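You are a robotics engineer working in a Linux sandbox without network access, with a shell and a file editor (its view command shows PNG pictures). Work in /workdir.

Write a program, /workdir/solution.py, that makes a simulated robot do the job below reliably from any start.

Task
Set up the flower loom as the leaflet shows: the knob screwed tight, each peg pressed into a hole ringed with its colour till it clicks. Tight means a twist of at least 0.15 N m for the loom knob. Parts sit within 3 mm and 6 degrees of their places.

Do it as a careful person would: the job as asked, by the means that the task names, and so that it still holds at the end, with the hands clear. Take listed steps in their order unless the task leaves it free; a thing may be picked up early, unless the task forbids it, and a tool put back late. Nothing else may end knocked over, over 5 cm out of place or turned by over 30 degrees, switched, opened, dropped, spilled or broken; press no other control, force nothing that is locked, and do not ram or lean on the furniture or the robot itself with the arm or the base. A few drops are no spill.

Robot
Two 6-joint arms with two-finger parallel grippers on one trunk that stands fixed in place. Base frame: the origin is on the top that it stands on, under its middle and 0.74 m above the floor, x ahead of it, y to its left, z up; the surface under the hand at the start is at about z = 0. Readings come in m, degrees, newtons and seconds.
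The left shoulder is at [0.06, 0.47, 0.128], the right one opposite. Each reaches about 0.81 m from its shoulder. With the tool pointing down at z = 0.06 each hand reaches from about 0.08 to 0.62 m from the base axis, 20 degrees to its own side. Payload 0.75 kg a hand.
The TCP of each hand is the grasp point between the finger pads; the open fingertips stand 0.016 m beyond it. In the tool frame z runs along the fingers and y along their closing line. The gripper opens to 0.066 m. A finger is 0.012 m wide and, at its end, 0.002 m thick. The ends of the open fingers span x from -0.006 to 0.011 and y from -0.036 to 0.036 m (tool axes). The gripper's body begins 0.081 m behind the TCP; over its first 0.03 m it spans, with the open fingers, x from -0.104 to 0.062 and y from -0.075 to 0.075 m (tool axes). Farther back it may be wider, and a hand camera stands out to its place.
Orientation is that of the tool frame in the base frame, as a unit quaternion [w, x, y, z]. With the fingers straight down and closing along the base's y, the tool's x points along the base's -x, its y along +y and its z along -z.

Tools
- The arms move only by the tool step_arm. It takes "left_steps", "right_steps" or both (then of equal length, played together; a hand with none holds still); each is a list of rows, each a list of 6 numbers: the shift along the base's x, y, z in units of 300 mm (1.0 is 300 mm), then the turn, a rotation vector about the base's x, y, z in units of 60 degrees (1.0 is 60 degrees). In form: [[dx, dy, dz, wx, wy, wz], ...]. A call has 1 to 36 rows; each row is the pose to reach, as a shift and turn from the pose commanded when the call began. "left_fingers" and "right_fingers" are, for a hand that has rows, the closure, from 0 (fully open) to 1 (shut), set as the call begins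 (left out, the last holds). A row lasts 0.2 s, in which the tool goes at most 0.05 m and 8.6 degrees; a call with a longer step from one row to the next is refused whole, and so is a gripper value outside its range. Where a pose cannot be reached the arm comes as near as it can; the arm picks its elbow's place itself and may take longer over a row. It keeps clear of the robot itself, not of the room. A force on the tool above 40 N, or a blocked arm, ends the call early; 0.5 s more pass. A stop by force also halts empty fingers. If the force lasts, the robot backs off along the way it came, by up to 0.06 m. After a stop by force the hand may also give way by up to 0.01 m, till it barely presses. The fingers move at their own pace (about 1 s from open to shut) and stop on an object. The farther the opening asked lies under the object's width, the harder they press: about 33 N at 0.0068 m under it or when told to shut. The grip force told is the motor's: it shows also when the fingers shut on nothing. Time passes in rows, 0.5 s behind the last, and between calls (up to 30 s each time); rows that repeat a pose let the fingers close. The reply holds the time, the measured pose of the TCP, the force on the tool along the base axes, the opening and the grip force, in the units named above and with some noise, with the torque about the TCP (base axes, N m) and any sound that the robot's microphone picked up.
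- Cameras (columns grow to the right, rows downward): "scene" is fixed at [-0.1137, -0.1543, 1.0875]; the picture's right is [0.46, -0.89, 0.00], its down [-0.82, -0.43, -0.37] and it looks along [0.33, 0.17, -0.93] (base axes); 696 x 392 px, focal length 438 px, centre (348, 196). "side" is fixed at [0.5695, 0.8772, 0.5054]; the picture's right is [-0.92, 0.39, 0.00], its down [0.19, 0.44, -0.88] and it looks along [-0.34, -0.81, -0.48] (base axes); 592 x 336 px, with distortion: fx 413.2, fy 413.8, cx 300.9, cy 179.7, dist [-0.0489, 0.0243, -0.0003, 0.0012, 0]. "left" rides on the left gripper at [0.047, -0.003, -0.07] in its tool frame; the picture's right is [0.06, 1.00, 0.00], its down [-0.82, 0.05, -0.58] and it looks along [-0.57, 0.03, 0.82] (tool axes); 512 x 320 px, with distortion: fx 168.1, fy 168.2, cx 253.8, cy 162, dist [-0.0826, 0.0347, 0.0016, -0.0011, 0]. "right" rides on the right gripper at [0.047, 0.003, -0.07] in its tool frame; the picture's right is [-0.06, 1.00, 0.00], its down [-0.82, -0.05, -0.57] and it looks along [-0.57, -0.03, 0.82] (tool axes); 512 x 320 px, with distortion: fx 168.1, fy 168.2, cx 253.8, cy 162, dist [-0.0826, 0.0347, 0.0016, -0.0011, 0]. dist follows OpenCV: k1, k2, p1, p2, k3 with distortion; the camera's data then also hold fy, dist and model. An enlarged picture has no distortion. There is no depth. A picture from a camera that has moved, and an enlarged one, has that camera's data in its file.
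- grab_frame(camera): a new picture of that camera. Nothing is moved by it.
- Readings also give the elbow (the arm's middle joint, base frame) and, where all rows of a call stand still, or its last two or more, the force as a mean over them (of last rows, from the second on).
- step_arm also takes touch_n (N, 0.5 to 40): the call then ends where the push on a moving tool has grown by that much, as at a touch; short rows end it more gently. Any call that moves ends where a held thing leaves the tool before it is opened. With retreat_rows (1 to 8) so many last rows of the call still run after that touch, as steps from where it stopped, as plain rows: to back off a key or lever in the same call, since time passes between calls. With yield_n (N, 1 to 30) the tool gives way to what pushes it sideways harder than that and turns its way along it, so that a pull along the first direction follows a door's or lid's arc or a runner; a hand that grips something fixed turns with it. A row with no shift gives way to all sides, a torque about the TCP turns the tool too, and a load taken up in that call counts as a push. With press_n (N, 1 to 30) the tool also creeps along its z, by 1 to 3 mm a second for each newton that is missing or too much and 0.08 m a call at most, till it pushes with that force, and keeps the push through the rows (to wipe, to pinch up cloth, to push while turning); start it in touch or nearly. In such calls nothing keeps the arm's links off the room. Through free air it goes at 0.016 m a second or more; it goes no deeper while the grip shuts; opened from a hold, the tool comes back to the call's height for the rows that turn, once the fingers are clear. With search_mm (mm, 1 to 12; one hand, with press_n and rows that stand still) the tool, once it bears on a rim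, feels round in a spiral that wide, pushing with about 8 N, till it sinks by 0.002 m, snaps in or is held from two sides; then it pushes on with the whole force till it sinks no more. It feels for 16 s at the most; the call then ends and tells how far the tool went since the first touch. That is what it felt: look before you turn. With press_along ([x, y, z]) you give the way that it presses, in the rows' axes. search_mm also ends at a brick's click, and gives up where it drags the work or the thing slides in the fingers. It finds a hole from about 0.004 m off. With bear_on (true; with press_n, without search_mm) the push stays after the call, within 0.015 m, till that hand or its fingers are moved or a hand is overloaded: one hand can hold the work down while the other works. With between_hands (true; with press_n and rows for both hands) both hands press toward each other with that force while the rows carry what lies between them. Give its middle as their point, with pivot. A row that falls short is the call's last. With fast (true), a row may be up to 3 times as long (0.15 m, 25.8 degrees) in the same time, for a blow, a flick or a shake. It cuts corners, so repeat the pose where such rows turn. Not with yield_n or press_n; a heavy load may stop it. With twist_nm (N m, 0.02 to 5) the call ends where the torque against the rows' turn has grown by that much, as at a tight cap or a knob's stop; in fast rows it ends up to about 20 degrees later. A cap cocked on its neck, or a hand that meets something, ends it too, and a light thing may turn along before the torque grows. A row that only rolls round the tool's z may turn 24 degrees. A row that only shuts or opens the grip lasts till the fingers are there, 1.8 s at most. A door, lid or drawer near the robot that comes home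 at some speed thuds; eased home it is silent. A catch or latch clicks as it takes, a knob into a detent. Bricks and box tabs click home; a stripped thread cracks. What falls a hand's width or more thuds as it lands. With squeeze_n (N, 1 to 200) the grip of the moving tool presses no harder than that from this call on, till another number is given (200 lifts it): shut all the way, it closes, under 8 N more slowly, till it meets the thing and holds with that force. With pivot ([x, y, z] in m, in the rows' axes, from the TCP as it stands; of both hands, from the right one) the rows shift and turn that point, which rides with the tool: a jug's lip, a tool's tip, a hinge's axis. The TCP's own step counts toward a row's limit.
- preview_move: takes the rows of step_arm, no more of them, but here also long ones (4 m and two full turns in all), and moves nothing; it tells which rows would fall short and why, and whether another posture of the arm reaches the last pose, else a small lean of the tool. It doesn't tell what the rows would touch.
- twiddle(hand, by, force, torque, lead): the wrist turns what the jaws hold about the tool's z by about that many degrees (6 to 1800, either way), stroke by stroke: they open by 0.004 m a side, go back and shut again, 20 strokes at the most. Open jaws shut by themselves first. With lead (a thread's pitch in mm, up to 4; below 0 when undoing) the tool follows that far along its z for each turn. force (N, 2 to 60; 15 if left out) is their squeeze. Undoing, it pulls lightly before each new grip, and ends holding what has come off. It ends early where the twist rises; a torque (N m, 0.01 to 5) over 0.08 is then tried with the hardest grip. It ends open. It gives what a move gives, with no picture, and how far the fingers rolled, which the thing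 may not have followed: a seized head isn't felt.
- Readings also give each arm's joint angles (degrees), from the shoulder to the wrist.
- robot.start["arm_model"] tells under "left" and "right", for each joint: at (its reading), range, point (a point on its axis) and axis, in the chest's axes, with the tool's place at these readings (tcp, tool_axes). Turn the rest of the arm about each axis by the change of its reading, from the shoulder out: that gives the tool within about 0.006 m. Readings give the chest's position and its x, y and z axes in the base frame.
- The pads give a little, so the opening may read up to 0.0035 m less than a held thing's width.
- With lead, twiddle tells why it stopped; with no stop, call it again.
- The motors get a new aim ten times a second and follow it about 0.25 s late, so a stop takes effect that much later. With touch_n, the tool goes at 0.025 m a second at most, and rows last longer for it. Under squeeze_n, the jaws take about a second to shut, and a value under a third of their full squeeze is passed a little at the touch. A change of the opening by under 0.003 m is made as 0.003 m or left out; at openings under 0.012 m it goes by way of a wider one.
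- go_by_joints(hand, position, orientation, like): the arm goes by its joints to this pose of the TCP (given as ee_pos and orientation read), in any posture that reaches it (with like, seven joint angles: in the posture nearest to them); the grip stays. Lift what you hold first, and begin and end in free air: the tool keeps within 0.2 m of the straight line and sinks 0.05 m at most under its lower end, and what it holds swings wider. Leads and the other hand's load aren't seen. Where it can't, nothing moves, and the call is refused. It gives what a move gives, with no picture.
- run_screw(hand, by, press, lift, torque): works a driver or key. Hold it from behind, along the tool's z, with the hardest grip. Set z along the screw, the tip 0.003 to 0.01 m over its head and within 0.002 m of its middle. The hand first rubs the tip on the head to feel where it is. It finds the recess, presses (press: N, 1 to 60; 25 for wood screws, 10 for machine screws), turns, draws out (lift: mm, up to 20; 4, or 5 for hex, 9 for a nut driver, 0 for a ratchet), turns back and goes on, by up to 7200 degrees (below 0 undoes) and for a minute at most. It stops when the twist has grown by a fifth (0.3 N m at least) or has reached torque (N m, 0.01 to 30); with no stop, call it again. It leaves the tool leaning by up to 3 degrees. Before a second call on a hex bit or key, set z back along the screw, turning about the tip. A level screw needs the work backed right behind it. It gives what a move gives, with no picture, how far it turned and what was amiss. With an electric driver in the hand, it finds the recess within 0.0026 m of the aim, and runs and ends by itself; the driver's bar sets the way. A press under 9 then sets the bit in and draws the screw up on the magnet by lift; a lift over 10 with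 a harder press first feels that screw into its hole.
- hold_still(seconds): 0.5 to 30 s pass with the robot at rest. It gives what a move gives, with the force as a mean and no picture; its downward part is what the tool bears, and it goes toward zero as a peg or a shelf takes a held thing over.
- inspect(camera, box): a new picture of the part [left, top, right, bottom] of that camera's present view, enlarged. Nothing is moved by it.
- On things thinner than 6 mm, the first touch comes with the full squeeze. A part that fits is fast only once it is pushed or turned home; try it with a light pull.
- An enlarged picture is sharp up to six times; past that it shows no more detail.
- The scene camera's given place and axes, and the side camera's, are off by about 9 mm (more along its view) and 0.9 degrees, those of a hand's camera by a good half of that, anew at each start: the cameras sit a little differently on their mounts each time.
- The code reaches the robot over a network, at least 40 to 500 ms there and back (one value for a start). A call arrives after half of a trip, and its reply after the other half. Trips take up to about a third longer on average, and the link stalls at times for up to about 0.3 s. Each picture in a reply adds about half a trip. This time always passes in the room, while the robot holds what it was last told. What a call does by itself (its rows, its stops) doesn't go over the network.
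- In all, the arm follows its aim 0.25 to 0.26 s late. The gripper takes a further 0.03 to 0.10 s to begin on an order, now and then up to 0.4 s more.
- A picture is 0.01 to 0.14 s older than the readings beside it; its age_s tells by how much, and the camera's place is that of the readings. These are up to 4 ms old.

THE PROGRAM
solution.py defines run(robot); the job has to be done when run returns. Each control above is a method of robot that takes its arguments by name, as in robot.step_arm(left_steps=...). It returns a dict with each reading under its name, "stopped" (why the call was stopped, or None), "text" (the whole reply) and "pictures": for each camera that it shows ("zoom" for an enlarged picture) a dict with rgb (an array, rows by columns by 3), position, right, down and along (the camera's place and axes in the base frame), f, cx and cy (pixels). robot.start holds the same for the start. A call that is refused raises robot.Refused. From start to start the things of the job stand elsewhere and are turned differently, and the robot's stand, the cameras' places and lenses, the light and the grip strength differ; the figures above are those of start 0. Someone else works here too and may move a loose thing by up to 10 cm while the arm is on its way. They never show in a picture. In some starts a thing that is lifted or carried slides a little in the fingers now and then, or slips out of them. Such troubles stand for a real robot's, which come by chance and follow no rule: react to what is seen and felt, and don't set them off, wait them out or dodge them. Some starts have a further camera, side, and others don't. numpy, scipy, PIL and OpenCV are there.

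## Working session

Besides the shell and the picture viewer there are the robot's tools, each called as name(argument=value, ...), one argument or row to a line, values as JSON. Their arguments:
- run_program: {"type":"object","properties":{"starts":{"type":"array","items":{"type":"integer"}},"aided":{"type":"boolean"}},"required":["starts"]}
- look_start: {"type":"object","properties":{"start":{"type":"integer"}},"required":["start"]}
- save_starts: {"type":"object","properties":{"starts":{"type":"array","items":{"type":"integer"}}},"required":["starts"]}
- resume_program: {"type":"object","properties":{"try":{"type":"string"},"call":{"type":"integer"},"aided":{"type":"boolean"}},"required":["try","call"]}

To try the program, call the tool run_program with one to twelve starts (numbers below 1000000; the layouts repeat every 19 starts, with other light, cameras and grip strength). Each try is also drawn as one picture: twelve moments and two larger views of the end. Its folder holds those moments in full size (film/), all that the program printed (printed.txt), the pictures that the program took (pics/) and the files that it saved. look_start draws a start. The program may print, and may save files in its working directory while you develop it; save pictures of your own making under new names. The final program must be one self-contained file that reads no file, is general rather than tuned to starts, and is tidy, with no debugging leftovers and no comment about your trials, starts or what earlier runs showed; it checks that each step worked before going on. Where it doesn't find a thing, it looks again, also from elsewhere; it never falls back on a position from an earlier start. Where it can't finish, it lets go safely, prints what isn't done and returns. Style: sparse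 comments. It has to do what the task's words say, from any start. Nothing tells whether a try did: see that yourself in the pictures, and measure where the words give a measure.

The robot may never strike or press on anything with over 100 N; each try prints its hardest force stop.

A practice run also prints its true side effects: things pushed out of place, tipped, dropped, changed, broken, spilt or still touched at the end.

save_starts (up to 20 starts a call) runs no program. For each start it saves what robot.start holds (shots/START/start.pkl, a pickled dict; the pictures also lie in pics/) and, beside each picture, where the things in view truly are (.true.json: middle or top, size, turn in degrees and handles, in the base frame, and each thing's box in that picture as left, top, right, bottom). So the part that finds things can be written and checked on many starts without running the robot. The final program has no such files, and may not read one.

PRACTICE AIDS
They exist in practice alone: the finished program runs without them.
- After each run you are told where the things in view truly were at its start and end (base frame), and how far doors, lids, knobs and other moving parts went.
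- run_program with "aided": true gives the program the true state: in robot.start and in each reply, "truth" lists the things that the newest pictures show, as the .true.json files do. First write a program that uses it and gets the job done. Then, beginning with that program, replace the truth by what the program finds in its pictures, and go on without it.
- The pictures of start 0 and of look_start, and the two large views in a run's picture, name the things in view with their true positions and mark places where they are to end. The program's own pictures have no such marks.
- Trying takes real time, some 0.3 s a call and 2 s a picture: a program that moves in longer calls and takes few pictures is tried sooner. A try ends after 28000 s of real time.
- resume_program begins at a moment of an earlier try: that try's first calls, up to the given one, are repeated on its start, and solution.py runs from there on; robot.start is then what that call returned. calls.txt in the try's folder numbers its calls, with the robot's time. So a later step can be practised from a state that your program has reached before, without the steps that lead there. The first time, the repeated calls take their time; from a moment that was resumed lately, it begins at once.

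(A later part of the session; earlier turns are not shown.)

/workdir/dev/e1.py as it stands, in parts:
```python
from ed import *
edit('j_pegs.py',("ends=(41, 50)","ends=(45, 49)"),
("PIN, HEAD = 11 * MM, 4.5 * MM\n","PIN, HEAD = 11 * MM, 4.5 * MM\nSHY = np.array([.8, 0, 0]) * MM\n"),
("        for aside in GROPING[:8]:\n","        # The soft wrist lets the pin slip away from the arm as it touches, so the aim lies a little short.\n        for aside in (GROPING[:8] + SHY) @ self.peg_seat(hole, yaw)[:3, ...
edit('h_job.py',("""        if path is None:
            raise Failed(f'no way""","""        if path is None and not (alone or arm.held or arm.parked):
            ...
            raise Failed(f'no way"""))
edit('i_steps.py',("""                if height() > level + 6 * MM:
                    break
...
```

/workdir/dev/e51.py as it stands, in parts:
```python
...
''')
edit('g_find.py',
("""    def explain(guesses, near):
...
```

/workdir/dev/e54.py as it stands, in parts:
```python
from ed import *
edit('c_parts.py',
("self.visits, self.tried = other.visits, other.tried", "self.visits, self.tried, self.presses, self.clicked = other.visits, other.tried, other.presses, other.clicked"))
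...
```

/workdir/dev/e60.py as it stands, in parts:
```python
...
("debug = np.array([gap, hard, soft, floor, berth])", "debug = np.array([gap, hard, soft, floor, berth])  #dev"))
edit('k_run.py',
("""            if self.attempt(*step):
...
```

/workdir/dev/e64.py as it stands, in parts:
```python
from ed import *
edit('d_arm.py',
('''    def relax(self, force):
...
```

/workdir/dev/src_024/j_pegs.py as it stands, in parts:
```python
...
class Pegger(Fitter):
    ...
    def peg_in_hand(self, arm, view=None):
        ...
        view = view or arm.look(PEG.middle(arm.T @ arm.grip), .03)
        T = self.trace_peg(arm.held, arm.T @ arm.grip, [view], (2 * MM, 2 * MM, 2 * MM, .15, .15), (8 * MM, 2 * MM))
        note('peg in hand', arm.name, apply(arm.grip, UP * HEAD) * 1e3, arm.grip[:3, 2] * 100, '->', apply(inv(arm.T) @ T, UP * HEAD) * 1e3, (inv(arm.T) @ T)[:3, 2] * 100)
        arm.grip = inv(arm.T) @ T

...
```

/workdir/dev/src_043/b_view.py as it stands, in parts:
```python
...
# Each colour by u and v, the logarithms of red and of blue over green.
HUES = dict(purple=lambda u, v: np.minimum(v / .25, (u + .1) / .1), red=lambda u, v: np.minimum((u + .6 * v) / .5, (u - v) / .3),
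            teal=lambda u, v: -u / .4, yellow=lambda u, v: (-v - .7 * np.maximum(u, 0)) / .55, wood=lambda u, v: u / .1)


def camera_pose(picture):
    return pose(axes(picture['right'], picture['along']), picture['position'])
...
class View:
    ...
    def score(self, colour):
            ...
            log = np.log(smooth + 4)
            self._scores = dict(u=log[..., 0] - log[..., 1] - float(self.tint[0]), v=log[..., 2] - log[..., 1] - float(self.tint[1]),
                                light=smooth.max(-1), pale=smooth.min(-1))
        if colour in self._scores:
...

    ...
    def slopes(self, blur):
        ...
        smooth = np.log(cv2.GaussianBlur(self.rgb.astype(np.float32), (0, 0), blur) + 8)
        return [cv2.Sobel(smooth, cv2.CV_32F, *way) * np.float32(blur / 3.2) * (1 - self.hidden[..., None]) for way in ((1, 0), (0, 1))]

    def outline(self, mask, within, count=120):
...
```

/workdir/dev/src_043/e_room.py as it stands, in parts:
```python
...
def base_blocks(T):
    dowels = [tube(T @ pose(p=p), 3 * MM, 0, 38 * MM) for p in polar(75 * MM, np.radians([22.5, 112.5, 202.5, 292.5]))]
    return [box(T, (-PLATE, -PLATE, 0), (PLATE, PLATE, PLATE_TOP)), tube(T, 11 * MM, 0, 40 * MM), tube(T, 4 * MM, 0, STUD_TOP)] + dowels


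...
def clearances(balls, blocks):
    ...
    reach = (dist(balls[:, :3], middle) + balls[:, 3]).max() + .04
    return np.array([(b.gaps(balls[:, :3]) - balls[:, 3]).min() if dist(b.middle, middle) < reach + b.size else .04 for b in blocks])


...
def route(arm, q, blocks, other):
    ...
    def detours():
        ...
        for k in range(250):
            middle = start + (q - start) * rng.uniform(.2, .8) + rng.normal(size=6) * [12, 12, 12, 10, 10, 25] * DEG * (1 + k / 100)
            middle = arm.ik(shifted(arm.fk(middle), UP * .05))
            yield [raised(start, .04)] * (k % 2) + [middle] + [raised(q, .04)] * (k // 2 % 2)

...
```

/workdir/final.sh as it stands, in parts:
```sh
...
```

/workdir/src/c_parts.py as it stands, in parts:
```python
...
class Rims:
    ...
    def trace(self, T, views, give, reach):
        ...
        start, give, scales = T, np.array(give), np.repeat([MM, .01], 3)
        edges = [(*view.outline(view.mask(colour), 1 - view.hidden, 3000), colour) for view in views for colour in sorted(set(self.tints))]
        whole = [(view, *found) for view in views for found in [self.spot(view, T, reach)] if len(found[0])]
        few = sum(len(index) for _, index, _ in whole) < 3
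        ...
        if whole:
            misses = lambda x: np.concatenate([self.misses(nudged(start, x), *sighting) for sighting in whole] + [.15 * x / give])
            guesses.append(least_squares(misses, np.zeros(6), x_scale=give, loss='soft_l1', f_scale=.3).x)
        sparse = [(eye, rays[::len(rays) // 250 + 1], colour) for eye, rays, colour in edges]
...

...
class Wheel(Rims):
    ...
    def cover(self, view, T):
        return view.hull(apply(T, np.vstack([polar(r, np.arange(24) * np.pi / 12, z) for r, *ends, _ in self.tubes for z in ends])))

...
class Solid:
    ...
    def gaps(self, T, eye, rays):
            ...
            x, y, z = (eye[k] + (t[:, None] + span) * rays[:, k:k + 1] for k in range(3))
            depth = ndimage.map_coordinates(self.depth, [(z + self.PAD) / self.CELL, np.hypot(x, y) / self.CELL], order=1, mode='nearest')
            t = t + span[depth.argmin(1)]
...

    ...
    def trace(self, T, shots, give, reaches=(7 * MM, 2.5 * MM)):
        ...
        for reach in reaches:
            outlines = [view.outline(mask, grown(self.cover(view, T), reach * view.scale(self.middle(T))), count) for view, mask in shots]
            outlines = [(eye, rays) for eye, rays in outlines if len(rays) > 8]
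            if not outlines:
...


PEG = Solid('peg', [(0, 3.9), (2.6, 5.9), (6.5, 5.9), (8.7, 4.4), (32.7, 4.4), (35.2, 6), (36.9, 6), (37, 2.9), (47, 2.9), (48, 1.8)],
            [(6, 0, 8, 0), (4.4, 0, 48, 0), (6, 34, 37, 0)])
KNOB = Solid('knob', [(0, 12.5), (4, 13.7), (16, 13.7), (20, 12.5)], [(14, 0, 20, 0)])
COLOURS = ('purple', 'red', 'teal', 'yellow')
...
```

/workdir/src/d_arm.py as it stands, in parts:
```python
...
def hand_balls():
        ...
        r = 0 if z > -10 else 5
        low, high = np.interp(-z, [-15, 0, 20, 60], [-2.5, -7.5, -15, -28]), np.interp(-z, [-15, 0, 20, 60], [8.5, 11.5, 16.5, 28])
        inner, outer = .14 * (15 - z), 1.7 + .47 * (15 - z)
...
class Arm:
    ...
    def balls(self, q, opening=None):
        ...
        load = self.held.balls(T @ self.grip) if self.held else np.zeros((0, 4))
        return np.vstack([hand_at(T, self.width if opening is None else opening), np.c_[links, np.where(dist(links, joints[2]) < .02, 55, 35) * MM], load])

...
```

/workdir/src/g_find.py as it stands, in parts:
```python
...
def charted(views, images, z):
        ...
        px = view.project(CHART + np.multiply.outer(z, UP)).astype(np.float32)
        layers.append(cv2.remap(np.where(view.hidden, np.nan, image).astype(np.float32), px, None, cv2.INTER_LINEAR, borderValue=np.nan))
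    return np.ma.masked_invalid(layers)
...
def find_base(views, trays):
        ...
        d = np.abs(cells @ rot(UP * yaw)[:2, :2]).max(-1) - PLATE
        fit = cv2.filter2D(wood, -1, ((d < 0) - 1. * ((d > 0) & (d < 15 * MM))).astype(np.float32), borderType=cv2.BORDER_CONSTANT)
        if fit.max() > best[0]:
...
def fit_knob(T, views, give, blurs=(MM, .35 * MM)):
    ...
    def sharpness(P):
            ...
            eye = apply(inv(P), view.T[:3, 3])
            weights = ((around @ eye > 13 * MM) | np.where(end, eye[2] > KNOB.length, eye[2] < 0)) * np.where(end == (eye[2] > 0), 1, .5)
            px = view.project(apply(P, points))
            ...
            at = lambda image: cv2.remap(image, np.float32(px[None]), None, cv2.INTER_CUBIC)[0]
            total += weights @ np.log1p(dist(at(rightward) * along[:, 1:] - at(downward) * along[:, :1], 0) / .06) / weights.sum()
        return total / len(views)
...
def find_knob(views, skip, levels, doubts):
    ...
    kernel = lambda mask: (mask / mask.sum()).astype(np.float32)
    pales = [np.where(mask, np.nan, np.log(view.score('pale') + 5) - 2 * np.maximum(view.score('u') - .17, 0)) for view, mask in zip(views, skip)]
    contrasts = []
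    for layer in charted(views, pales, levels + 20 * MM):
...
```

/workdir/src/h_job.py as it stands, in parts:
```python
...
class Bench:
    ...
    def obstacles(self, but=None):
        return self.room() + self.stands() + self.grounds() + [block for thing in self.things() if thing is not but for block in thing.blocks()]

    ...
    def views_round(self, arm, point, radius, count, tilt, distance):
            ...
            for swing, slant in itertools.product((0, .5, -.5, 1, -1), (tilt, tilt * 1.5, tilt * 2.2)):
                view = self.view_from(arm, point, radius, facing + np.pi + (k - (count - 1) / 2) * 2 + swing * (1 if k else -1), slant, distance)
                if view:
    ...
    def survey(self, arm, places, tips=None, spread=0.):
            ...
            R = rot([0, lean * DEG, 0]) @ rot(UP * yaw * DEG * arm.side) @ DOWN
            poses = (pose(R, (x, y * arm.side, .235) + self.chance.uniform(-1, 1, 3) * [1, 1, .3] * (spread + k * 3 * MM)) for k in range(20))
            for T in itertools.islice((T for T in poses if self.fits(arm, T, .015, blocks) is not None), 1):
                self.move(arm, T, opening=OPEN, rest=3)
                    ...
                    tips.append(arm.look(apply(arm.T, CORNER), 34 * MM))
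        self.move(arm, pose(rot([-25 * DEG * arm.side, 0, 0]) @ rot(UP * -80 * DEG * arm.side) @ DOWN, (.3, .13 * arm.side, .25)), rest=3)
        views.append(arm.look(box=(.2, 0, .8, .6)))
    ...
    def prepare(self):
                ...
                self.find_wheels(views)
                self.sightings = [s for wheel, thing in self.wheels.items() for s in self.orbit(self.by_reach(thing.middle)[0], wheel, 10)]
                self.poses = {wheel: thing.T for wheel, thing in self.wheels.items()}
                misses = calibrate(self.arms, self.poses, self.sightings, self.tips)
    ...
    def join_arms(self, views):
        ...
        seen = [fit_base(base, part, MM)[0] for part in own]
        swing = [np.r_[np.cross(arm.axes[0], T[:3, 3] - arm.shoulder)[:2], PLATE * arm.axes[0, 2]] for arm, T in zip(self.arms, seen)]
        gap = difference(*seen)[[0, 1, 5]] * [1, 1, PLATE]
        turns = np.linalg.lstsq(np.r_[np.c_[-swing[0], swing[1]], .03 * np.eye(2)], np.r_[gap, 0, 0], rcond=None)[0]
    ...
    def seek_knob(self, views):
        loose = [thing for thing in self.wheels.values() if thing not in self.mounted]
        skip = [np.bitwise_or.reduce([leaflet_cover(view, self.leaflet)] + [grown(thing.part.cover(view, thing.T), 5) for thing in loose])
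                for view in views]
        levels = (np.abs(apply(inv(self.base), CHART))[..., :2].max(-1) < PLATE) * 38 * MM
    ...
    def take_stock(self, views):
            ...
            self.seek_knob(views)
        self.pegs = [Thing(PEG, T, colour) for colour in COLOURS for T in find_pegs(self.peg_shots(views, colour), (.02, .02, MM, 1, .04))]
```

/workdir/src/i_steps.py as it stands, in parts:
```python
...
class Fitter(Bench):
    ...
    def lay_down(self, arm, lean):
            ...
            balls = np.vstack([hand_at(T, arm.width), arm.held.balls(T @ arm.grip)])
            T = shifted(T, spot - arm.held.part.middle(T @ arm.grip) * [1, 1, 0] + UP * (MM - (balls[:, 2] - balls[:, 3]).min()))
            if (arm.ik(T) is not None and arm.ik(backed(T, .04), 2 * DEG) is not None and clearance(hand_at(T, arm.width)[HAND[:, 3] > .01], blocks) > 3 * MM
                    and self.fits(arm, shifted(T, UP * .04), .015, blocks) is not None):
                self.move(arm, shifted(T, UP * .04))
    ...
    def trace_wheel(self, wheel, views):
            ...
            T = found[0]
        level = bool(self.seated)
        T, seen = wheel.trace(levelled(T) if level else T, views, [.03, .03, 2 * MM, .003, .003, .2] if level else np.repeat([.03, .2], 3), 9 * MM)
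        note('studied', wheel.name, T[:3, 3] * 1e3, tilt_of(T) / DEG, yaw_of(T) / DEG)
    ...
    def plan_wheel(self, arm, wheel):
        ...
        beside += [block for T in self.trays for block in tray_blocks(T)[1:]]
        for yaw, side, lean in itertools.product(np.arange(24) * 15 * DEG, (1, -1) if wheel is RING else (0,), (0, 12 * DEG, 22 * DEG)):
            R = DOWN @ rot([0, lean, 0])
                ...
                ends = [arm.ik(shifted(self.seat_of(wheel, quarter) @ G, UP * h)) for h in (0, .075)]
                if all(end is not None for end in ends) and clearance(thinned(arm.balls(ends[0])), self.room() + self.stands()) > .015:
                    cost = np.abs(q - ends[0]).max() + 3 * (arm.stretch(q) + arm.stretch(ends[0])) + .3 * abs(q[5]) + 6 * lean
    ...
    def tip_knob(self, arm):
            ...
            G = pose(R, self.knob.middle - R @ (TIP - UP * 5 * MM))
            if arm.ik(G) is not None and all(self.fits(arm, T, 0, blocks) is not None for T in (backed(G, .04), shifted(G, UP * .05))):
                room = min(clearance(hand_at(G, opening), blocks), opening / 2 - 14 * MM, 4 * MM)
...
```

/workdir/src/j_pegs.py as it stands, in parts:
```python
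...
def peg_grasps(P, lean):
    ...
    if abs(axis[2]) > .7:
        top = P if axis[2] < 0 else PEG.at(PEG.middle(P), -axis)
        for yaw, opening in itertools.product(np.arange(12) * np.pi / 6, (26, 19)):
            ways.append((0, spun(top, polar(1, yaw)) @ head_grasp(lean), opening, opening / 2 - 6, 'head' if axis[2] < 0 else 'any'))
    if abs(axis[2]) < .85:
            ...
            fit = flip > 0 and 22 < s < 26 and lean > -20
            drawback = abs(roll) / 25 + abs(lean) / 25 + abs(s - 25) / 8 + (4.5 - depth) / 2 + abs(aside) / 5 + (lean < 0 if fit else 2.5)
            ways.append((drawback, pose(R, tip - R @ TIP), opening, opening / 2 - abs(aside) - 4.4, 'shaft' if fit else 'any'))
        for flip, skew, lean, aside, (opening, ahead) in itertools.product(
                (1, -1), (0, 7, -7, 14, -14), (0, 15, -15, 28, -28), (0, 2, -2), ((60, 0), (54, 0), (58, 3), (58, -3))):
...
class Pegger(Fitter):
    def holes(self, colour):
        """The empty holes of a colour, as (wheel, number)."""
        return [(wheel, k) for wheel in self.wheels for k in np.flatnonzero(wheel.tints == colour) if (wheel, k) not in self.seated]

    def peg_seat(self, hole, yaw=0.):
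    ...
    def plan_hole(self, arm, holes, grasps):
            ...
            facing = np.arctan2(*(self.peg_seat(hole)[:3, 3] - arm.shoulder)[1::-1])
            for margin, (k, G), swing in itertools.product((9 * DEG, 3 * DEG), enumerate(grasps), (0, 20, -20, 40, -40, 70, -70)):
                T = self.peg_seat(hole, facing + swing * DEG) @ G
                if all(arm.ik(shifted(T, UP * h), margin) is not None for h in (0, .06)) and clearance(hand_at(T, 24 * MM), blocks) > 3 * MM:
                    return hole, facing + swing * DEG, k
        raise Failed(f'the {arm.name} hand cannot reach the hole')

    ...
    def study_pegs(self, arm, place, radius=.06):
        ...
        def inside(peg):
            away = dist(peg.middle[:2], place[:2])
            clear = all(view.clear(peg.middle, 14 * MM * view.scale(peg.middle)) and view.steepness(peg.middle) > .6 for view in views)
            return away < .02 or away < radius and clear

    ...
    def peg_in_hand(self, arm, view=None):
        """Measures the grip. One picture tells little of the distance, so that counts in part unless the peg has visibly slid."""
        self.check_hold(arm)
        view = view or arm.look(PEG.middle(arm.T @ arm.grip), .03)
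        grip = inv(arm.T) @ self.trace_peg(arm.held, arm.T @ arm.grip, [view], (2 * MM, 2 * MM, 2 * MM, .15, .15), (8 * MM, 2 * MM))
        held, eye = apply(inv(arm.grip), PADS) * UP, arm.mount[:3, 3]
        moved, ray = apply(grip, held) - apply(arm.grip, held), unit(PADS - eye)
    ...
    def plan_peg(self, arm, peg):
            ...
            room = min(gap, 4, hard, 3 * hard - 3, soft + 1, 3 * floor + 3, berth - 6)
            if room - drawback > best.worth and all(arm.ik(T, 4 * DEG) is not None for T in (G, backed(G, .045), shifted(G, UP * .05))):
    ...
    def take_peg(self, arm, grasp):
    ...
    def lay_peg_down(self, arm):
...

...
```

```bash
cd /workdir/dev; rm -f w_*.py; cat > e2.py <<'E'
from ed import *
edit('b_view.py',
("""HUES = dict(purple=lambda u, v: np.minimum(v / .25, (u + .1) / .1), red=lambda u, v: np.minimum((u + .6 * v) / .5, (u - v) / .3),
            teal=lambda u, v: -u / .4, yellow=lambda u, v: (-v - .7 * np.maximum(u, 0)) / .55, wood=lambda u, v: u / .1)""",
"""HUES = dict(purple=lambda u, v: np.minimum(v / .25, (u + .1) / .1),
            red=lambda u, v: np.minimum((u + .6 * v) / .5, (u - v) / .3),
            teal=lambda u, v: -u / .4,
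            yellow=lambda u, v: (-v - .7 * np.maximum(u, 0)) / .55,
            wood=lambda u, v: u / .1)"""),
("float(self.tint[0]), v=log","float(self.tint[0]),\n                                v=log"),
("(1 - self.hidden[..., None]) for way","(1 - self.hidden[..., None])\n                for way"))
edit('c_parts.py',
("3000), colour) for view in views for colour","3000), colour)\n                 for view in views for colour"),
("for sighting in whole] + [.15 * x / give])","for sighting in whole]\n                                              + [.15 * x / give])"),
("""        return view.hull(apply(T, np.vstack([polar(r, np.arange(24) * np.pi / 12, z) for r, *ends, _ in self.tubes for z in ends])))""",
"""        rims = [polar(r, np.arange(24) * np.pi / 12, z) for r, *ends, _ in self.tubes for z in ends]
        return view.hull(apply(T, np.vstack(rims)))"""),
("""            depth = ndimage.map_coordinates(self.depth, [(z + self.PAD) / self.CELL, np.hypot(x, y) / self.CELL], order=1, mode='nearest')""",
"""            cells = [(z + self.PAD) / self.CELL, np.hypot(x, y) / self.CELL]
            depth = ndimage.map_coordinates(self.depth, cells, order=1, mode='nearest')"""),
("self.middle(T))), count) for view, mask in shots]","self.middle(T))), count)\n                        for view, mask in shots]"),
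("""PEG = Solid('peg', [(0, 3.9), (2.6, 5.9), (6.5, 5.9), (8.7, 4.4), (32.7, 4.4), (35.2, 6), (36.9, 6), (37, 2.9), (47, 2.9), (48, 1.8)],
""","""PEG = Solid('peg',
            [(0, 3.9), (2.6, 5.9), (6.5, 5.9), (8.7, 4.4), (32.7, 4.4), (35.2, 6), (36.9, 6), (37, 2.9), (47, 2.9), (48, 1.8)],
"""))
edit('d_arm.py',
("""        low, high = np.interp(-z, [-15, 0, 20, 60], [-2.5, -7.5, -15, -28]), np.interp(-z, [-15, 0, 20, 60], [8.5, 11.5, 16.5, 28])""",
"""        low, high = (np.interp(-z, [-15, 0, 20, 60], edge) for edge in ([-2.5, -7.5, -15, -28], [8.5, 11.5, 16.5, 28]))"""),
("""        return np.vstack([hand_at(T, self.width if opening is None else opening), np.c_[links, np.where(dist(links, joints[2]) < .02, 55, 35) * MM], load])""",
"""        radii = np.where(dist(links, joints[2]) < .02, 55, 35) * MM
        return np.vstack([hand_at(T, self.width if opening is None else opening), np.c_[links, radii], load])"""))
edit('e_room.py',
("""    return [box(T, (-PLATE, -PLATE, 0), (PLATE, PLATE, PLATE_TOP)), tube(T, 11 * MM, 0, 40 * MM), tube(T, 4 * MM, 0, STUD_TOP)] + dowels""",
"""    stud = [tube(T, 11 * MM, 0, 40 * MM), tube(T, 4 * MM, 0, STUD_TOP)]
    return [box(T, (-PLATE, -PLATE, 0), (PLATE, PLATE, PLATE_TOP))] + stud + dowels"""),
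("else .04 for b in blocks])","else .04\n                     for b in blocks])"),
("""            middle = start + (q - start) * rng.uniform(.2, .8) + rng.normal(size=6) * [12, 12, 12, 10, 10, 25] * DEG * (1 + k / 100)
""","""            middle = start + (q - start) * rng.uniform(.2, .8)
            middle += rng.normal(size=6) * [12, 12, 12, 10, 10, 25] * DEG * (1 + k / 100)
"""))
edit('g_find.py',
("""        layers.append(cv2.remap(np.where(view.hidden, np.nan, image).astype(np.float32), px, None, cv2.INTER_LINEAR, borderValue=np.nan))""",
"""        shown = np.where(view.hidden, np.nan, image).astype(np.float32)
        layers.append(cv2.remap(shown, px, None, cv2.INTER_LINEAR, borderValue=np.nan))"""),
("""        fit = cv2.filter2D(wood, -1, ((d < 0) - 1. * ((d > 0) & (d < 15 * MM))).astype(np.float32), borderType=cv2.BORDER_CONSTANT)""",
"""        pattern = ((d < 0) - 1. * ((d > 0) & (d < 15 * MM))).astype(np.float32)
        fit = cv2.filter2D(wood, -1, pattern, borderType=cv2.BORDER_CONSTANT)"""),
("""            weights = ((around @ eye > 13 * MM) | np.where(end, eye[2] > KNOB.length, eye[2] < 0)) * np.where(end == (eye[2] > 0), 1, .5)""",
"""            visible = (around @ eye > 13 * MM) | np.where(end, eye[2] > KNOB.length, eye[2] < 0)
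            weights = visible * np.where(end == (eye[2] > 0), 1, .5)"""),
("""            total += weights @ np.log1p(dist(at(rightward) * along[:, 1:] - at(downward) * along[:, :1], 0) / .06) / weights.sum()""",
"""            across = dist(at(rightward) * along[:, 1:] - at(downward) * along[:, :1], 0)
            total += weights @ np.log1p(across / .06) / weights.sum()"""),
(" - .17, 0)) for view, mask in zip(views, skip)]"," - .17, 0))\n             for view, mask in zip(views, skip)]"))
edit('h_job.py',
("""        return self.room() + self.stands() + self.grounds() + [block for thing in self.things() if thing is not but for block in thing.blocks()]""",
"""        parts = [block for thing in self.things() if thing is not but for block in thing.blocks()]
        return self.room() + self.stands() + self.grounds() + parts"""),
("""                view = self.view_from(arm, point, radius, facing + np.pi + (k - (count - 1) / 2) * 2 + swing * (1 if k else -1), slant, distance)""",
"""                bearing = facing + np.pi + (k - (count - 1) / 2) * 2 + swing * (1 if k else -1)
                view = self.view_from(arm, point, radius, bearing, slant, distance)"""),
("(spread + k * 3 * MM)) for k in range(20))","(spread + k * 3 * MM))\n                     for k in range(20))"),
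("""        self.move(arm, pose(rot([-25 * DEG * arm.side, 0, 0]) @ rot(UP * -80 * DEG * arm.side) @ DOWN, (.3, .13 * arm.side, .25)), rest=3)""",
"""        inward = rot([-25 * DEG * arm.side, 0, 0]) @ rot(UP * -80 * DEG * arm.side) @ DOWN
        self.move(arm, pose(inward, (.3, .13 * arm.side, .25)), rest=3)"""),
("in self.wheels.items() for s in self.orbit","in self.wheels.items()\n                                  for s in self.orbit"),
("PLATE * arm.axes[0, 2]] for arm, T","PLATE * arm.axes[0, 2]]\n                 for arm, T"),
("""        skip = [np.bitwise_or.reduce([leaflet_cover(view, self.leaflet)] + [grown(thing.part.cover(view, thing.T), 5) for thing in loose])
                for view in views]""",
"""        covers = lambda view: [grown(thing.part.cover(view, thing.T), 5) for thing in loose]
        skip = [np.bitwise_or.reduce([leaflet_cover(view, self.leaflet)] + covers(view)) for view in views]"""),
("for colour in COLOURS for T in find_pegs(","for colour in COLOURS\n                     for T in find_pegs("))
edit('i_steps.py',
("""            T = shifted(T, spot - arm.held.part.middle(T @ arm.grip) * [1, 1, 0] + UP * (MM - (balls[:, 2] - balls[:, 3]).min()))
            if (arm.ik(T) is not None and arm.ik(backed(T, .04), 2 * DEG) is not None and clearance(hand_at(T, arm.width)[HAND[:, 3] > .01], blocks) > 3 * MM
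""","""            lowest = (balls[:, 2] - balls[:, 3]).min()
            T = shifted(T, spot - arm.held.part.middle(T @ arm.grip) * [1, 1, 0] + UP * (MM - lowest))
            if (arm.ik(T) is not None and arm.ik(backed(T, .04), 2 * DEG) is not None
                    and clearance(hand_at(T, arm.width)[HAND[:, 3] > .01], blocks) > 3 * MM
"""),
("""        level = bool(self.seated)
        T, seen = wheel.trace(levelled(T) if level else T, views, [.03, .03, 2 * MM, .003, .003, .2] if level else np.repeat([.03, .2], 3), 9 * MM)""",
"""        T, give = (levelled(T), [.03, .03, 2 * MM, .003, .003, .2]) if self.seated else (T, np.repeat([.03, .2], 3))
        T, seen = wheel.trace(T, views, give, 9 * MM)"""),
("""        for yaw, side, lean in itertools.product(np.arange(24) * 15 * DEG, (1, -1) if wheel is RING else (0,), (0, 12 * DEG, 22 * DEG)):""",
"""        sides, fixed = (1, -1) if wheel is RING else (0,), self.room() + self.stands()
        for yaw, side, lean in itertools.product(np.arange(24) * 15 * DEG, sides, (0, 12 * DEG, 22 * DEG)):"""),
("clearance(thinned(arm.balls(ends[0])), self.room() + self.stands()) > .015","clearance(thinned(arm.balls(ends[0])), fixed) > .015"),
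("""            if arm.ik(G) is not None and all(self.fits(arm, T, 0, blocks) is not None for T in (backed(G, .04), shifted(G, UP * .05))):""",
"""            above = (backed(G, .04), shifted(G, UP * .05))
            if arm.ik(G) is not None and all(self.fits(arm, T, 0, blocks) is not None for T in above):"""))
edit('j_pegs.py',
("""        top = P if axis[2] < 0 else PEG.at(PEG.middle(P), -axis)
""","""        top, kind = (P, 'head') if axis[2] < 0 else (PEG.at(PEG.middle(P), -axis), 'any')
"""),
("opening / 2 - 6, 'head' if axis[2] < 0 else 'any'))","opening / 2 - 6, kind))"),
("""            drawback = abs(roll) / 25 + abs(lean) / 25 + abs(s - 25) / 8 + (4.5 - depth) / 2 + abs(aside) / 5 + (lean < 0 if fit else 2.5)
""","""            drawback = abs(roll) / 25 + abs(lean) / 25 + abs(s - 25) / 8 + (4.5 - depth) / 2 + abs(aside) / 5
            drawback += lean < 0 if fit else 2.5
"""),
("== colour) if (wheel, k) not in self.seated]","== colour)\n                if (wheel, k) not in self.seated]"),
("""            for margin, (k, G), swing in itertools.product((9 * DEG, 3 * DEG), enumerate(grasps), (0, 20, -20, 40, -40, 70, -70)):
                T = self.peg_seat(hole, facing + swing * DEG) @ G
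                if all(arm.ik(shifted(T, UP * h), margin) is not None for h in (0, .06)) and clearance(hand_at(T, 24 * MM), blocks) > 3 * MM:
                    return hole, facing + swing * DEG, k
""","""            yaws = facing + np.radians([0, 20, -20, 40, -40, 70, -70])
            for margin, (k, G), yaw in itertools.product((9 * DEG, 3 * DEG), enumerate(grasps), yaws):
                T = self.peg_seat(hole, yaw) @ G
                reached = all(arm.ik(shifted(T, UP * h), margin) is not None for h in (0, .06))
                if reached and clearance(hand_at(T, 24 * MM), blocks) > 3 * MM:
                    return hole, yaw, k
"""),
("view.steepness(peg.middle) > .6 for view in views)","view.steepness(peg.middle) > .6\n                        for view in views)"),
('''"""Measures the grip. One picture tells little of the distance, so that counts in part unless the peg has visibly slid."""''',
 '''"""Measures the grip. One picture tells little of the distance, so that counts in part unless the peg has slid."""'''),
("""        grip = inv(arm.T) @ self.trace_peg(arm.held, arm.T @ arm.grip, [view], (2 * MM, 2 * MM, 2 * MM, .15, .15), (8 * MM, 2 * MM))
""","""        T = self.trace_peg(arm.held, arm.T @ arm.grip, [view], (2 * MM, 2 * MM, 2 * MM, .15, .15), (8 * MM, 2 * MM))
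        grip = inv(arm.T) @ T
"""),
("""            if room - drawback > best.worth and all(arm.ik(T, 4 * DEG) is not None for T in (G, backed(G, .045), shifted(G, UP * .05))):""",
"""            poses = (G, backed(G, .045), shifted(G, UP * .05))
            if room - drawback > best.worth and all(arm.ik(T, 4 * DEG) is not None for T in poses):"""),
("""        self.take(arm, peg, G, opening, widths, 14 * MM, 1.3 * MM if opening > 20 * MM else .9 * MM, 14 if kind == 'ends' else 200)""",
"""        across = 1.3 * MM if opening > 20 * MM else .9 * MM
        self.take(arm, peg, G, opening, widths, 14 * MM, across, squeeze=14 if kind == 'ends' else 200)"""),
("""        self.lay_down(arm, min(np.arange(-40, 41, 2) * DEG, key=lambda lean: abs((rot([0, lean, 0]) @ axis)[2]) + abs(lean) / 20))""",
"""        slope = lambda lean: abs((rot([0, lean, 0]) @ axis)[2]) + abs(lean) / 20
        self.lay_down(arm, min(np.arange(-40, 41, 2) * DEG, key=slope))"""),
("(arm.stretch(q) - .37) ** 2 for arm, q in","(arm.stretch(q) - .37) ** 2\n                               for arm, q in"),
("""        self.move(taker, next((T for T in sides if self.fits(taker, T, .02, self.obstacles()) is not None), sides[-1]), opening=26 * MM, rest=3)""",
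"""        side = next((T for T in sides if self.fits(taker, T, .02, self.obstacles()) is not None), sides[-1])
        self.move(taker, side, opening=26 * MM, rest=3)"""),
("""        self.take(taker, peg, G, 26 * MM, (min(giver.clasp / MM + 1.8, 9.5) if self.setbacks < 2 else 6, 13), 9 * MM, lead=False)""",
"""        least = min(giver.clasp / MM + 1.8, 9.5) if self.setbacks < 2 else 6
        self.take(taker, peg, G, 26 * MM, (least, 13), 9 * MM, lead=False)"""),
("""        view = arm.look(PEG.middle(seat), .035)
        try:
            T = self.trace_peg(arm.held, shifted(seat, UP * 4 * MM), [view], (.3 * MM, .3 * MM, 5 * MM, .03, .03), (9 * MM, 2 * MM))""",
"""        view, give = arm.look(PEG.middle(seat), .035), (.3 * MM, .3 * MM, 5 * MM, .03, .03)
        try:
            T = self.trace_peg(arm.held, shifted(seat, UP * 4 * MM), [view], give, (9 * MM, 2 * MM))"""),
("> 1).mean() for view in views if view.clear(points[0])]","> 1).mean()\n                  for view in views if view.clear(points[0])]"))
edit('k_run.py',("self.mount_wheel, wheel) for wheel in","self.mount_wheel, wheel)\n                 for wheel in"))
E
python3 e2.py; cd ..; awk 'length>128 && $0!~/^ *note\(/{print FILENAME":"FNR": "$0}' src/*.py; ./final.sh; ./build.sh dbg; python3 -c "
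for s in range(67,130): print(s%19,s,end='; ')"
```

```text
2338 solution.py
1130:    def explain(batches, near, least):
1144:    doubted = [T for T in known if not explain([[T, PEG.at(PEG.middle(T), -T[:3, 2])]], left, .8)]
1163:        if not explain(batches + [peg_guesses(view, px, z) for z in levels[1:]], near, .4):
44a2b761478bf11ce4cf503e06f589e3  solution.py
2459 solution.py
10 67; 11 68; 12 69; 13 70; 14 71; 15 72; 16 73; 17 74; 18 75; 0 76; 1 77; 2 78; 3 79; 4 80; 5 81; 6 82; 7 83; 8 84; 9 85; 10 86; 11 87; 12 88; 13 89; 14 90; 15 91; 16 92; 17 93; 18 94; 0 95; 1 96; 2 97; 3 98; 4 99; 5 100; 6 101; 7 102; 8 103; 9 104; 10 105; 11 106; 12 107; 13 108; 14 109; 15 110; 16 111; 17 112; 18 113; 0 114; 1 115; 2 116; 3 117; 4 118; 5 119; 6 120; 7 121; 8 122; 9 123; 10 124; 11 125; 12 126; 13 127; 14 128; 15 129; 
```

run_program(
  starts=[84,68,69,71,72,73],
)

```text
start 84: the program ran to its end; ended at 2206 s after 994 calls; force stops 0; side effects: none; picture: runs/055_start84/film.png
truly, at the start (base frame, m): loom base middle [0.389, -0.062, 0.035], turned 10.0 degrees; loom ring middle [0.424, 0.315, 0.013], turned 23.0 degrees; loom disc middle [0.429, -0.314, 0.021], turned 77.0 degrees; loom knob middle [0.359, -0.48, 0.016], turned 153.0 degrees; loom peg middle [0.11, -0.28, 0.006], turned -27.0 degrees; loom peg middle [0.358, 0.178, 0.012], turned 55.0 degrees; loom peg middle [0.116, 0.124, 0.006], turned 116.0 degrees; loom peg middle [0.322, -0.349, 0.012], turned 1.0 degrees; loom peg middle [0.235, 0.335, 0.008], turned 143.0 degrees; loom peg middle [0.5, -0.499, 0.006], turned -83.0 degrees; loom peg middle [0.215, -0.444, 0.006], turned -171.0 degrees; loom peg middle [0.457, 0.11, 0.01], turned -22.0 degrees; loom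 peg middle [0.168, 0.147, 0.006], turned 98.0 degrees; loom peg middle [0.401, -0.448, 0.012], turned -60.0 degrees; loom peg middle [0.316, 0.164, 0.012], turned -155.0 degrees; loom peg middle [0.175, -0.27, 0.006], turned 56.0 degrees
truly, at the end (base frame, m): loom base middle [0.389, -0.061, 0.035], turned 9.0 degrees; loom ring middle [0.388, -0.061, 0.035], turned 9.0 degrees; loom disc middle [0.389, -0.061, 0.043], turned 100.0 degrees; loom knob middle [0.389, -0.061, 0.068], turned -161.0 degrees; loom peg middle [0.462, -0.049, 0.055], turned -39.0 degrees; loom peg middle [0.344, -0.122, 0.055], turned 40.0 degrees; loom peg middle [0.4, -0.135, 0.055], turned 44.0 degrees; loom peg middle [0.327, -0.017, 0.055], turned -26.0 degrees; loom peg middle [0.314, -0.073, 0.055], turned 61.0 degrees; loom peg middle [0.432, -0.001, 0.055], turned 88.0 degrees; loom peg middle [0.376, 0.013, 0.055], turned -30.0 degrees; loom peg middle [0.449, -0.105, 0.055], turned 7.0 degrees; loom peg middle [0.352, -0.084, 0.055], turned 86.0 degrees; loom peg middle [0.398, -0.019, 0.055], turned -89.0 degrees; loom peg middle [0.412, -0.098, 0.055], turned 35.0 degrees; loom peg middle [0.431, -0.071, 0.055], turned -131.0 degrees
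The loom is set up.

start 68: the program ran to its end; ended at 1801 s after 970 calls; force stops 0; side effects: none; picture: runs/055_start68/film.png
truly, at the start (base frame, m): loom base middle [0.341, 0.027, 0.035], turned 58.0 degrees; loom ring middle [0.488, 0.385, 0.012], turned -12.0 degrees; loom disc middle [0.407, -0.198, 0.021], turned 25.0 degrees; loom knob middle [0.448, -0.365, 0.016], turned -109.0 degrees; loom peg middle [0.143, -0.308, 0.006], turned -76.0 degrees; loom peg middle [0.284, 0.296, 0.032], turned -90.0 degrees; loom peg middle [0.236, 0.203, 0.01], turned -135.0 degrees; loom peg middle [0.312, -0.202, 0.012], turned 6.0 degrees; loom peg middle [0.194, 0.418, 0.006], turned -4.0 degrees; loom peg middle [0.277, -0.39, 0.012], turned 81.0 degrees; loom peg middle [0.224, -0.417, 0.006], turned 68.0 degrees; loom peg middle [0.263, 0.265, 0.012], turned -17.0 degrees; loom peg middle [0.178, 0.304, 0.006], turned 64.0 degrees; loom peg middle [0.149, -0.373, 0.006], turned -159.0 degrees; loom peg middle [0.323, 0.492, 0.006], turned -100.0 degrees; loom peg middle [0.109, -0.181, 0.006], turned 150.0 degrees
truly, at the end (base frame, m): loom base middle [0.342, 0.026, 0.035], turned 57.0 degrees; loom ring middle [0.342, 0.026, 0.035], turned -33.0 degrees; loom disc middle [0.342, 0.026, 0.043], turned 57.0 degrees; loom knob middle [0.342, 0.026, 0.068], turned -91.0 degrees; loom peg middle [0.279, 0.066, 0.055], turned -60.0 degrees; loom peg middle [0.326, 0.099, 0.055], turned 36.0 degrees; loom peg middle [0.302, -0.037, 0.055], turned 78.0 degrees; loom peg middle [0.415, 0.042, 0.055], turned -77.0 degrees; loom peg middle [0.405, -0.015, 0.055], turned -89.0 degrees; loom peg middle [0.269, 0.01, 0.055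], turned -51.0 degrees; loom peg middle [0.383, 0.089, 0.055], turned 7.0 degrees; loom peg middle [0.358, -0.048, 0.055], turned 168.0 degrees; loom peg middle [0.335, -0.017, 0.055], turned 61.0 degrees; loom peg middle [0.378, 0.05, 0.055], turned -86.0 degrees; loom peg middle [0.385, 0.018, 0.055], turned -90.0 degrees; loom peg middle [0.367, -0.01, 0.055], turned -69.0 degrees
Could not press in yellow peg 3 this time: the left arm was stopped: stopped in row 25 (left hand): the held thing left the tool; the commanded pose is now the measured one.
Could not clear the left hand this time: the peg slipped out of the left hand.
The loom is set up.

start 69: the program ran to its end; ended at 1944 s after 1044 calls; force stops 0; side effects: none; picture: runs/055_start69/film.png
truly, at the start (base frame, m): loom base middle [0.237, -0.048, 0.035], turned -80.0 degrees; loom ring middle [0.363, 0.27, 0.013], turned -90.0 degrees; loom disc middle [0.39, -0.268, 0.021], turned 106.0 degrees; loom knob middle [0.333, -0.401, 0.016], turned 158.0 degrees; loom peg middle [0.081, -0.282, 0.006], turned 177.0 degrees; loom peg middle [0.211, 0.238, 0.012], turned -12.0 degrees; loom peg middle [0.038, 0.182, 0.006], turned 69.0 degrees; loom peg middle [0.299, -0.238, 0.008], turned 119.0 degrees; loom peg middle [0.188, 0.386, 0.008], turned 71.0 degrees; loom peg middle [0.474, -0.444, 0.008], turned 36.0 degrees; loom peg middle [0.289, -0.356, 0.012], turned 169.0 degrees; loom peg middle [0.255, 0.254, 0.012], turned -6.0 degrees; loom peg middle [0.161, 0.241, 0.006], turned 175.0 degrees; loom peg middle [0.218, -0.385, 0.012], turned -174.0 degrees; loom peg middle [0.363, 0.394, 0.006], turned 63.0 degrees; loom peg middle [0.127, -0.33, 0.006],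 turned -89.0 degrees
truly, at the end (base frame, m): loom base middle [0.23, -0.059, 0.035], turned -83.0 degrees; loom ring middle [0.229, -0.059, 0.035], turned -173.0 degrees; loom disc middle [0.23, -0.059, 0.043], turned 97.0 degrees; loom knob middle [0.23, -0.059, 0.068], turned -155.0 degrees; loom peg middle [0.155, -0.068, 0.055], turned -69.0 degrees; loom peg middle [0.183, -0.118, 0.055], turned 81.0 degrees; loom peg middle [0.239, -0.133, 0.055], turned 52.0 degrees; loom peg middle [0.275, 0.001, 0.055], turned -50.0 degrees; loom peg middle [0.304, -0.049, 0.055], turned 150.0 degrees; loom peg middle [0.17, -0.012, 0.055], turned -67.0 degrees; loom peg middle [0.22, 0.016, 0.055], turned -60.0 degrees; loom peg middle [0.289, -0.105, 0.055], turned 65.0 degrees; loom peg middle [0.251, -0.096, 0.055], turned 43.0 degrees; loom peg middle [0.241, -0.017, 0.055], turned -69.0 degrees; loom peg middle [0.192, -0.08, 0.055], turned 171.0 degrees; loom peg middle [0.188, -0.047, 0.055], turned -85.0 degrees
The loom is set up.

start 71: the program ran to its end; ended at 1962 s after 1007 calls; force stops 0; side effects: none; picture: runs/055_start71/film.png
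truly, at the start (base frame, m): loom base middle [0.293, -0.04, 0.035], turned -23.0 degrees; loom ring middle [0.361, 0.265, 0.013], turned -88.0 degrees; loom disc middle [0.403, -0.292, 0.021], turned 179.0 degrees; loom knob middle [0.323, -0.426, 0.016], turned 0.0 degrees; loom peg middle [0.124, -0.268, 0.006], turned -169.0 degrees; loom peg middle [0.253, 0.31, 0.012], turned -172.0 degrees; loom peg middle [0.15, 0.154, 0.006], turned 33.0 degrees; loom peg middle [0.283, -0.326, 0.012], turned -17.0 degrees; loom peg middle [0.271, 0.372, 0.01], turned 156.0 degrees; loom peg middle [0.32, -0.281, 0.012], turned -46.0 degrees; loom peg middle [0.276, -0.441, 0.012], turned -137.0 degrees; loom peg middle [0.236, 0.165, 0.012], turned 73.0 degrees; loom peg middle [0.141, 0.242, 0.006], turned 44.0 degrees; loom peg middle [0.269, -0.275, 0.012], turned -115.0 degrees; loom peg middle [0.35, 0.384, 0.006], turned -18.0 degrees; loom peg middle [0.088, -0.214, 0.006], turned -138.0 degrees
truly, at the end (base frame, m): loom base middle [0.287, -0.039, 0.035], turned -25.0 degrees; loom ring middle [0.287, -0.039, 0.035], turned -115.0 degrees; loom disc middle [0.287, -0.039, 0.043], turned -115.0 degrees; loom knob middle [0.287, -0.039, 0.068], turned 38.0 degrees; loom peg middle [0.319, 0.028, 0.055], turned -69.0 degrees; loom peg middle [0.312, -0.111, 0.055], turned 69.0 degrees; loom peg middle [0.355, -0.072, 0.055], turned 84.0 degrees; loom peg middle [0.357, -0.014, 0.055], turned -59.0 degrees; loom peg middle [0.255, -0.107, 0.055], turned 48.0 degrees; loom peg middle [0.262, 0.032, 0.055], turned -66.0 degrees; loom peg middle [0.219, -0.007, 0.055], turned -42.0 degrees; loom peg middle [0.216, -0.064, 0.055], turned 54.0 degrees; loom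 peg middle [0.33, -0.041, 0.055], turned -178.0 degrees; loom peg middle [0.258, -0.007, 0.055], turned -82.0 degrees; loom peg middle [0.285, -0.082, 0.055], turned 47.0 degrees; loom peg middle [0.319, -0.01, 0.055], turned -69.0 degrees
Could not press in teal peg 4 this time: a teal peg is not where it should be.
The loom is set up.

start 72: the program ran to its end; ended at 1997 s after 1046 calls; force stops 0; side effects: none; picture: runs/055_start72/film.png
truly, at the start (base frame, m): loom base middle [0.396, 0.019, 0.035], turned 111.0 degrees; loom ring middle [0.465, 0.356, 0.013], turned 17.0 degrees; loom disc middle [0.384, -0.256, 0.021], turned -54.0 degrees; loom knob middle [0.322, -0.377, 0.016], turned -78.0 degrees; loom peg middle [0.058, -0.178, 0.006], turned -146.0 degrees; loom peg middle [0.241, 0.434, 0.009], turned 114.0 degrees; loom peg middle [0.23, 0.203, 0.006], turned -87.0 degrees; loom peg middle [0.216, -0.396, 0.01], turned -121.0 degrees; loom peg middle [0.353, 0.209, 0.01], turned -118.0 degrees; loom peg middle [0.464, -0.365, 0.012], turned -167.0 degrees; loom peg middle [0.286, -0.173, 0.008], turned 17.0 degrees; loom peg middle [0.263, 0.281, 0.012], turned 0.0 degrees; loom peg middle [0.134, 0.199, 0.006], turned -49.0 degrees; loom peg middle [0.524, -0.197, 0.006], turned 4.0 degrees; loom peg middle [0.284, 0.248, 0.032], turned -90.0 degrees; loom peg middle [0.1, -0.227, 0.006], turned 165.0 degrees
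truly, at the end (base frame, m): loom base middle [0.393, 0.02, 0.035], turned 110.0 degrees; loom ring middle [0.393, 0.02, 0.035], turned 20.0 degrees; loom disc middle [0.393, 0.02, 0.043], turned -70.0 degrees; loom knob middle [0.393, 0.02, 0.068], turned 73.0 degrees; loom peg middle [0.463, 0.047, 0.055], turned -20.0 degrees; loom peg middle [0.461, -0.011, 0.055], turned 67.0 degrees; loom peg middle [0.419, -0.05, 0.055], turned -3.0 degrees; loom peg middle [0.424, 0.089, 0.055], turned -43.0 degrees; loom peg middle [0.323, -0.006, 0.055], turned 54.0 degrees; loom peg middle [0.325, 0.052, 0.055], turned -46.0 degrees; loom peg middle [0.367, 0.091, 0.055], turned -174.0 degrees; loom peg middle [0.362, -0.048, 0.055], turned 88.0 degrees; loom peg middle [0.362, -0.009, 0.055], turned 49.0 degrees; loom peg middle [0.395, 0.063, 0.055], turned 70.0 degrees; loom peg middle [0.364, 0.052, 0.055], turned 39.0 degrees; loom peg middle [0.35, 0.022, 0.055], turned -63.0 degrees
Could not press in teal peg 4 this time: the fingers missed the peg.
The loom is set up.

start 73: the program ran to its end; ended at 2462 s after 1116 calls; force stops 0; side effects: none; picture: runs/055_start73/film.png
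truly, at the start (base frame, m): loom base middle [0.219, -0.01, 0.035], turned -115.0 degrees; loom ring middle [0.376, 0.256, 0.013], turned -87.0 degrees; loom disc middle [0.381, -0.302, 0.021], turned -90.0 degrees; loom knob middle [0.258, -0.25, 0.016], turned 31.0 degrees; loom peg middle [0.054, -0.28, 0.006], turned -110.0 degrees; loom peg middle [0.221, 0.167, 0.011], turned -50.0 degrees; loom peg middle [0.164, 0.19, 0.006], turned 88.0 degrees; loom peg middle [0.336, -0.448, 0.01], turned -25.0 degrees; loom peg middle [0.158, 0.352, 0.008], turned 166.0 degrees; loom peg middle [0.268, -0.295, 0.012], turned 7.0 degrees; loom peg middle [0.294, -0.305, 0.012], turned -130.0 degrees; loom peg middle [0.286, 0.383, 0.008], turned 106.0 degrees; loom peg middle [0.043, 0.207, 0.006], turned -100.0 degrees; loom peg middle [0.212, 0.296, 0.012], turned -11.0 degrees; loom peg middle [0.158, -0.372, 0.007], turned -157.0 degrees; loom peg middle [0.467, -0.266, 0.01], turned -82.0 degrees
truly, at the end (base frame, m): loom base middle [0.215, -0.024, 0.035], turned -118.0 degrees; loom ring middle [0.214, -0.024, 0.035], turned -118.0 degrees; loom disc middle [0.214, -0.024, 0.043], turned -28.0 degrees; loom knob middle [0.215, -0.024, 0.068], turned 34.0 degrees; loom peg middle [0.148, 0.011, 0.055], turned -67.0 degrees; loom peg middle [0.236, -0.096, 0.055], turned 11.0 degrees; loom peg middle [0.28, -0.06, 0.055], turned 73.0 degrees; loom peg middle [0.142, -0.046, 0.055], turned -21.0 degrees; loom peg middle [0.179, -0.091, 0.055], turned 40.0 degrees; loom peg middle [0.192, 0.047, 0.055], turned -47.0 degrees; loom peg middle [0.25, 0.042, 0.055], turned -77.0 degrees; loom peg middle [0.286, -0.003, 0.055], turned 98.0 degrees; loom peg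 middle [0.257, -0.028, 0.055], turned 10.0 degrees; loom peg middle [0.248, 0.003, 0.055], turned -101.0 degrees; loom peg middle [0.21, -0.067, 0.055], turned 82.0 degrees; loom peg middle [0.187, 0.009, 0.055], turned -88.0 degrees
Could not make purple peg 2 click this time: a purple peg does not seem to be in its hole.
Could not press in yellow peg 4 this time: a peg lies badly in the fingers.
The loom is set up.
```

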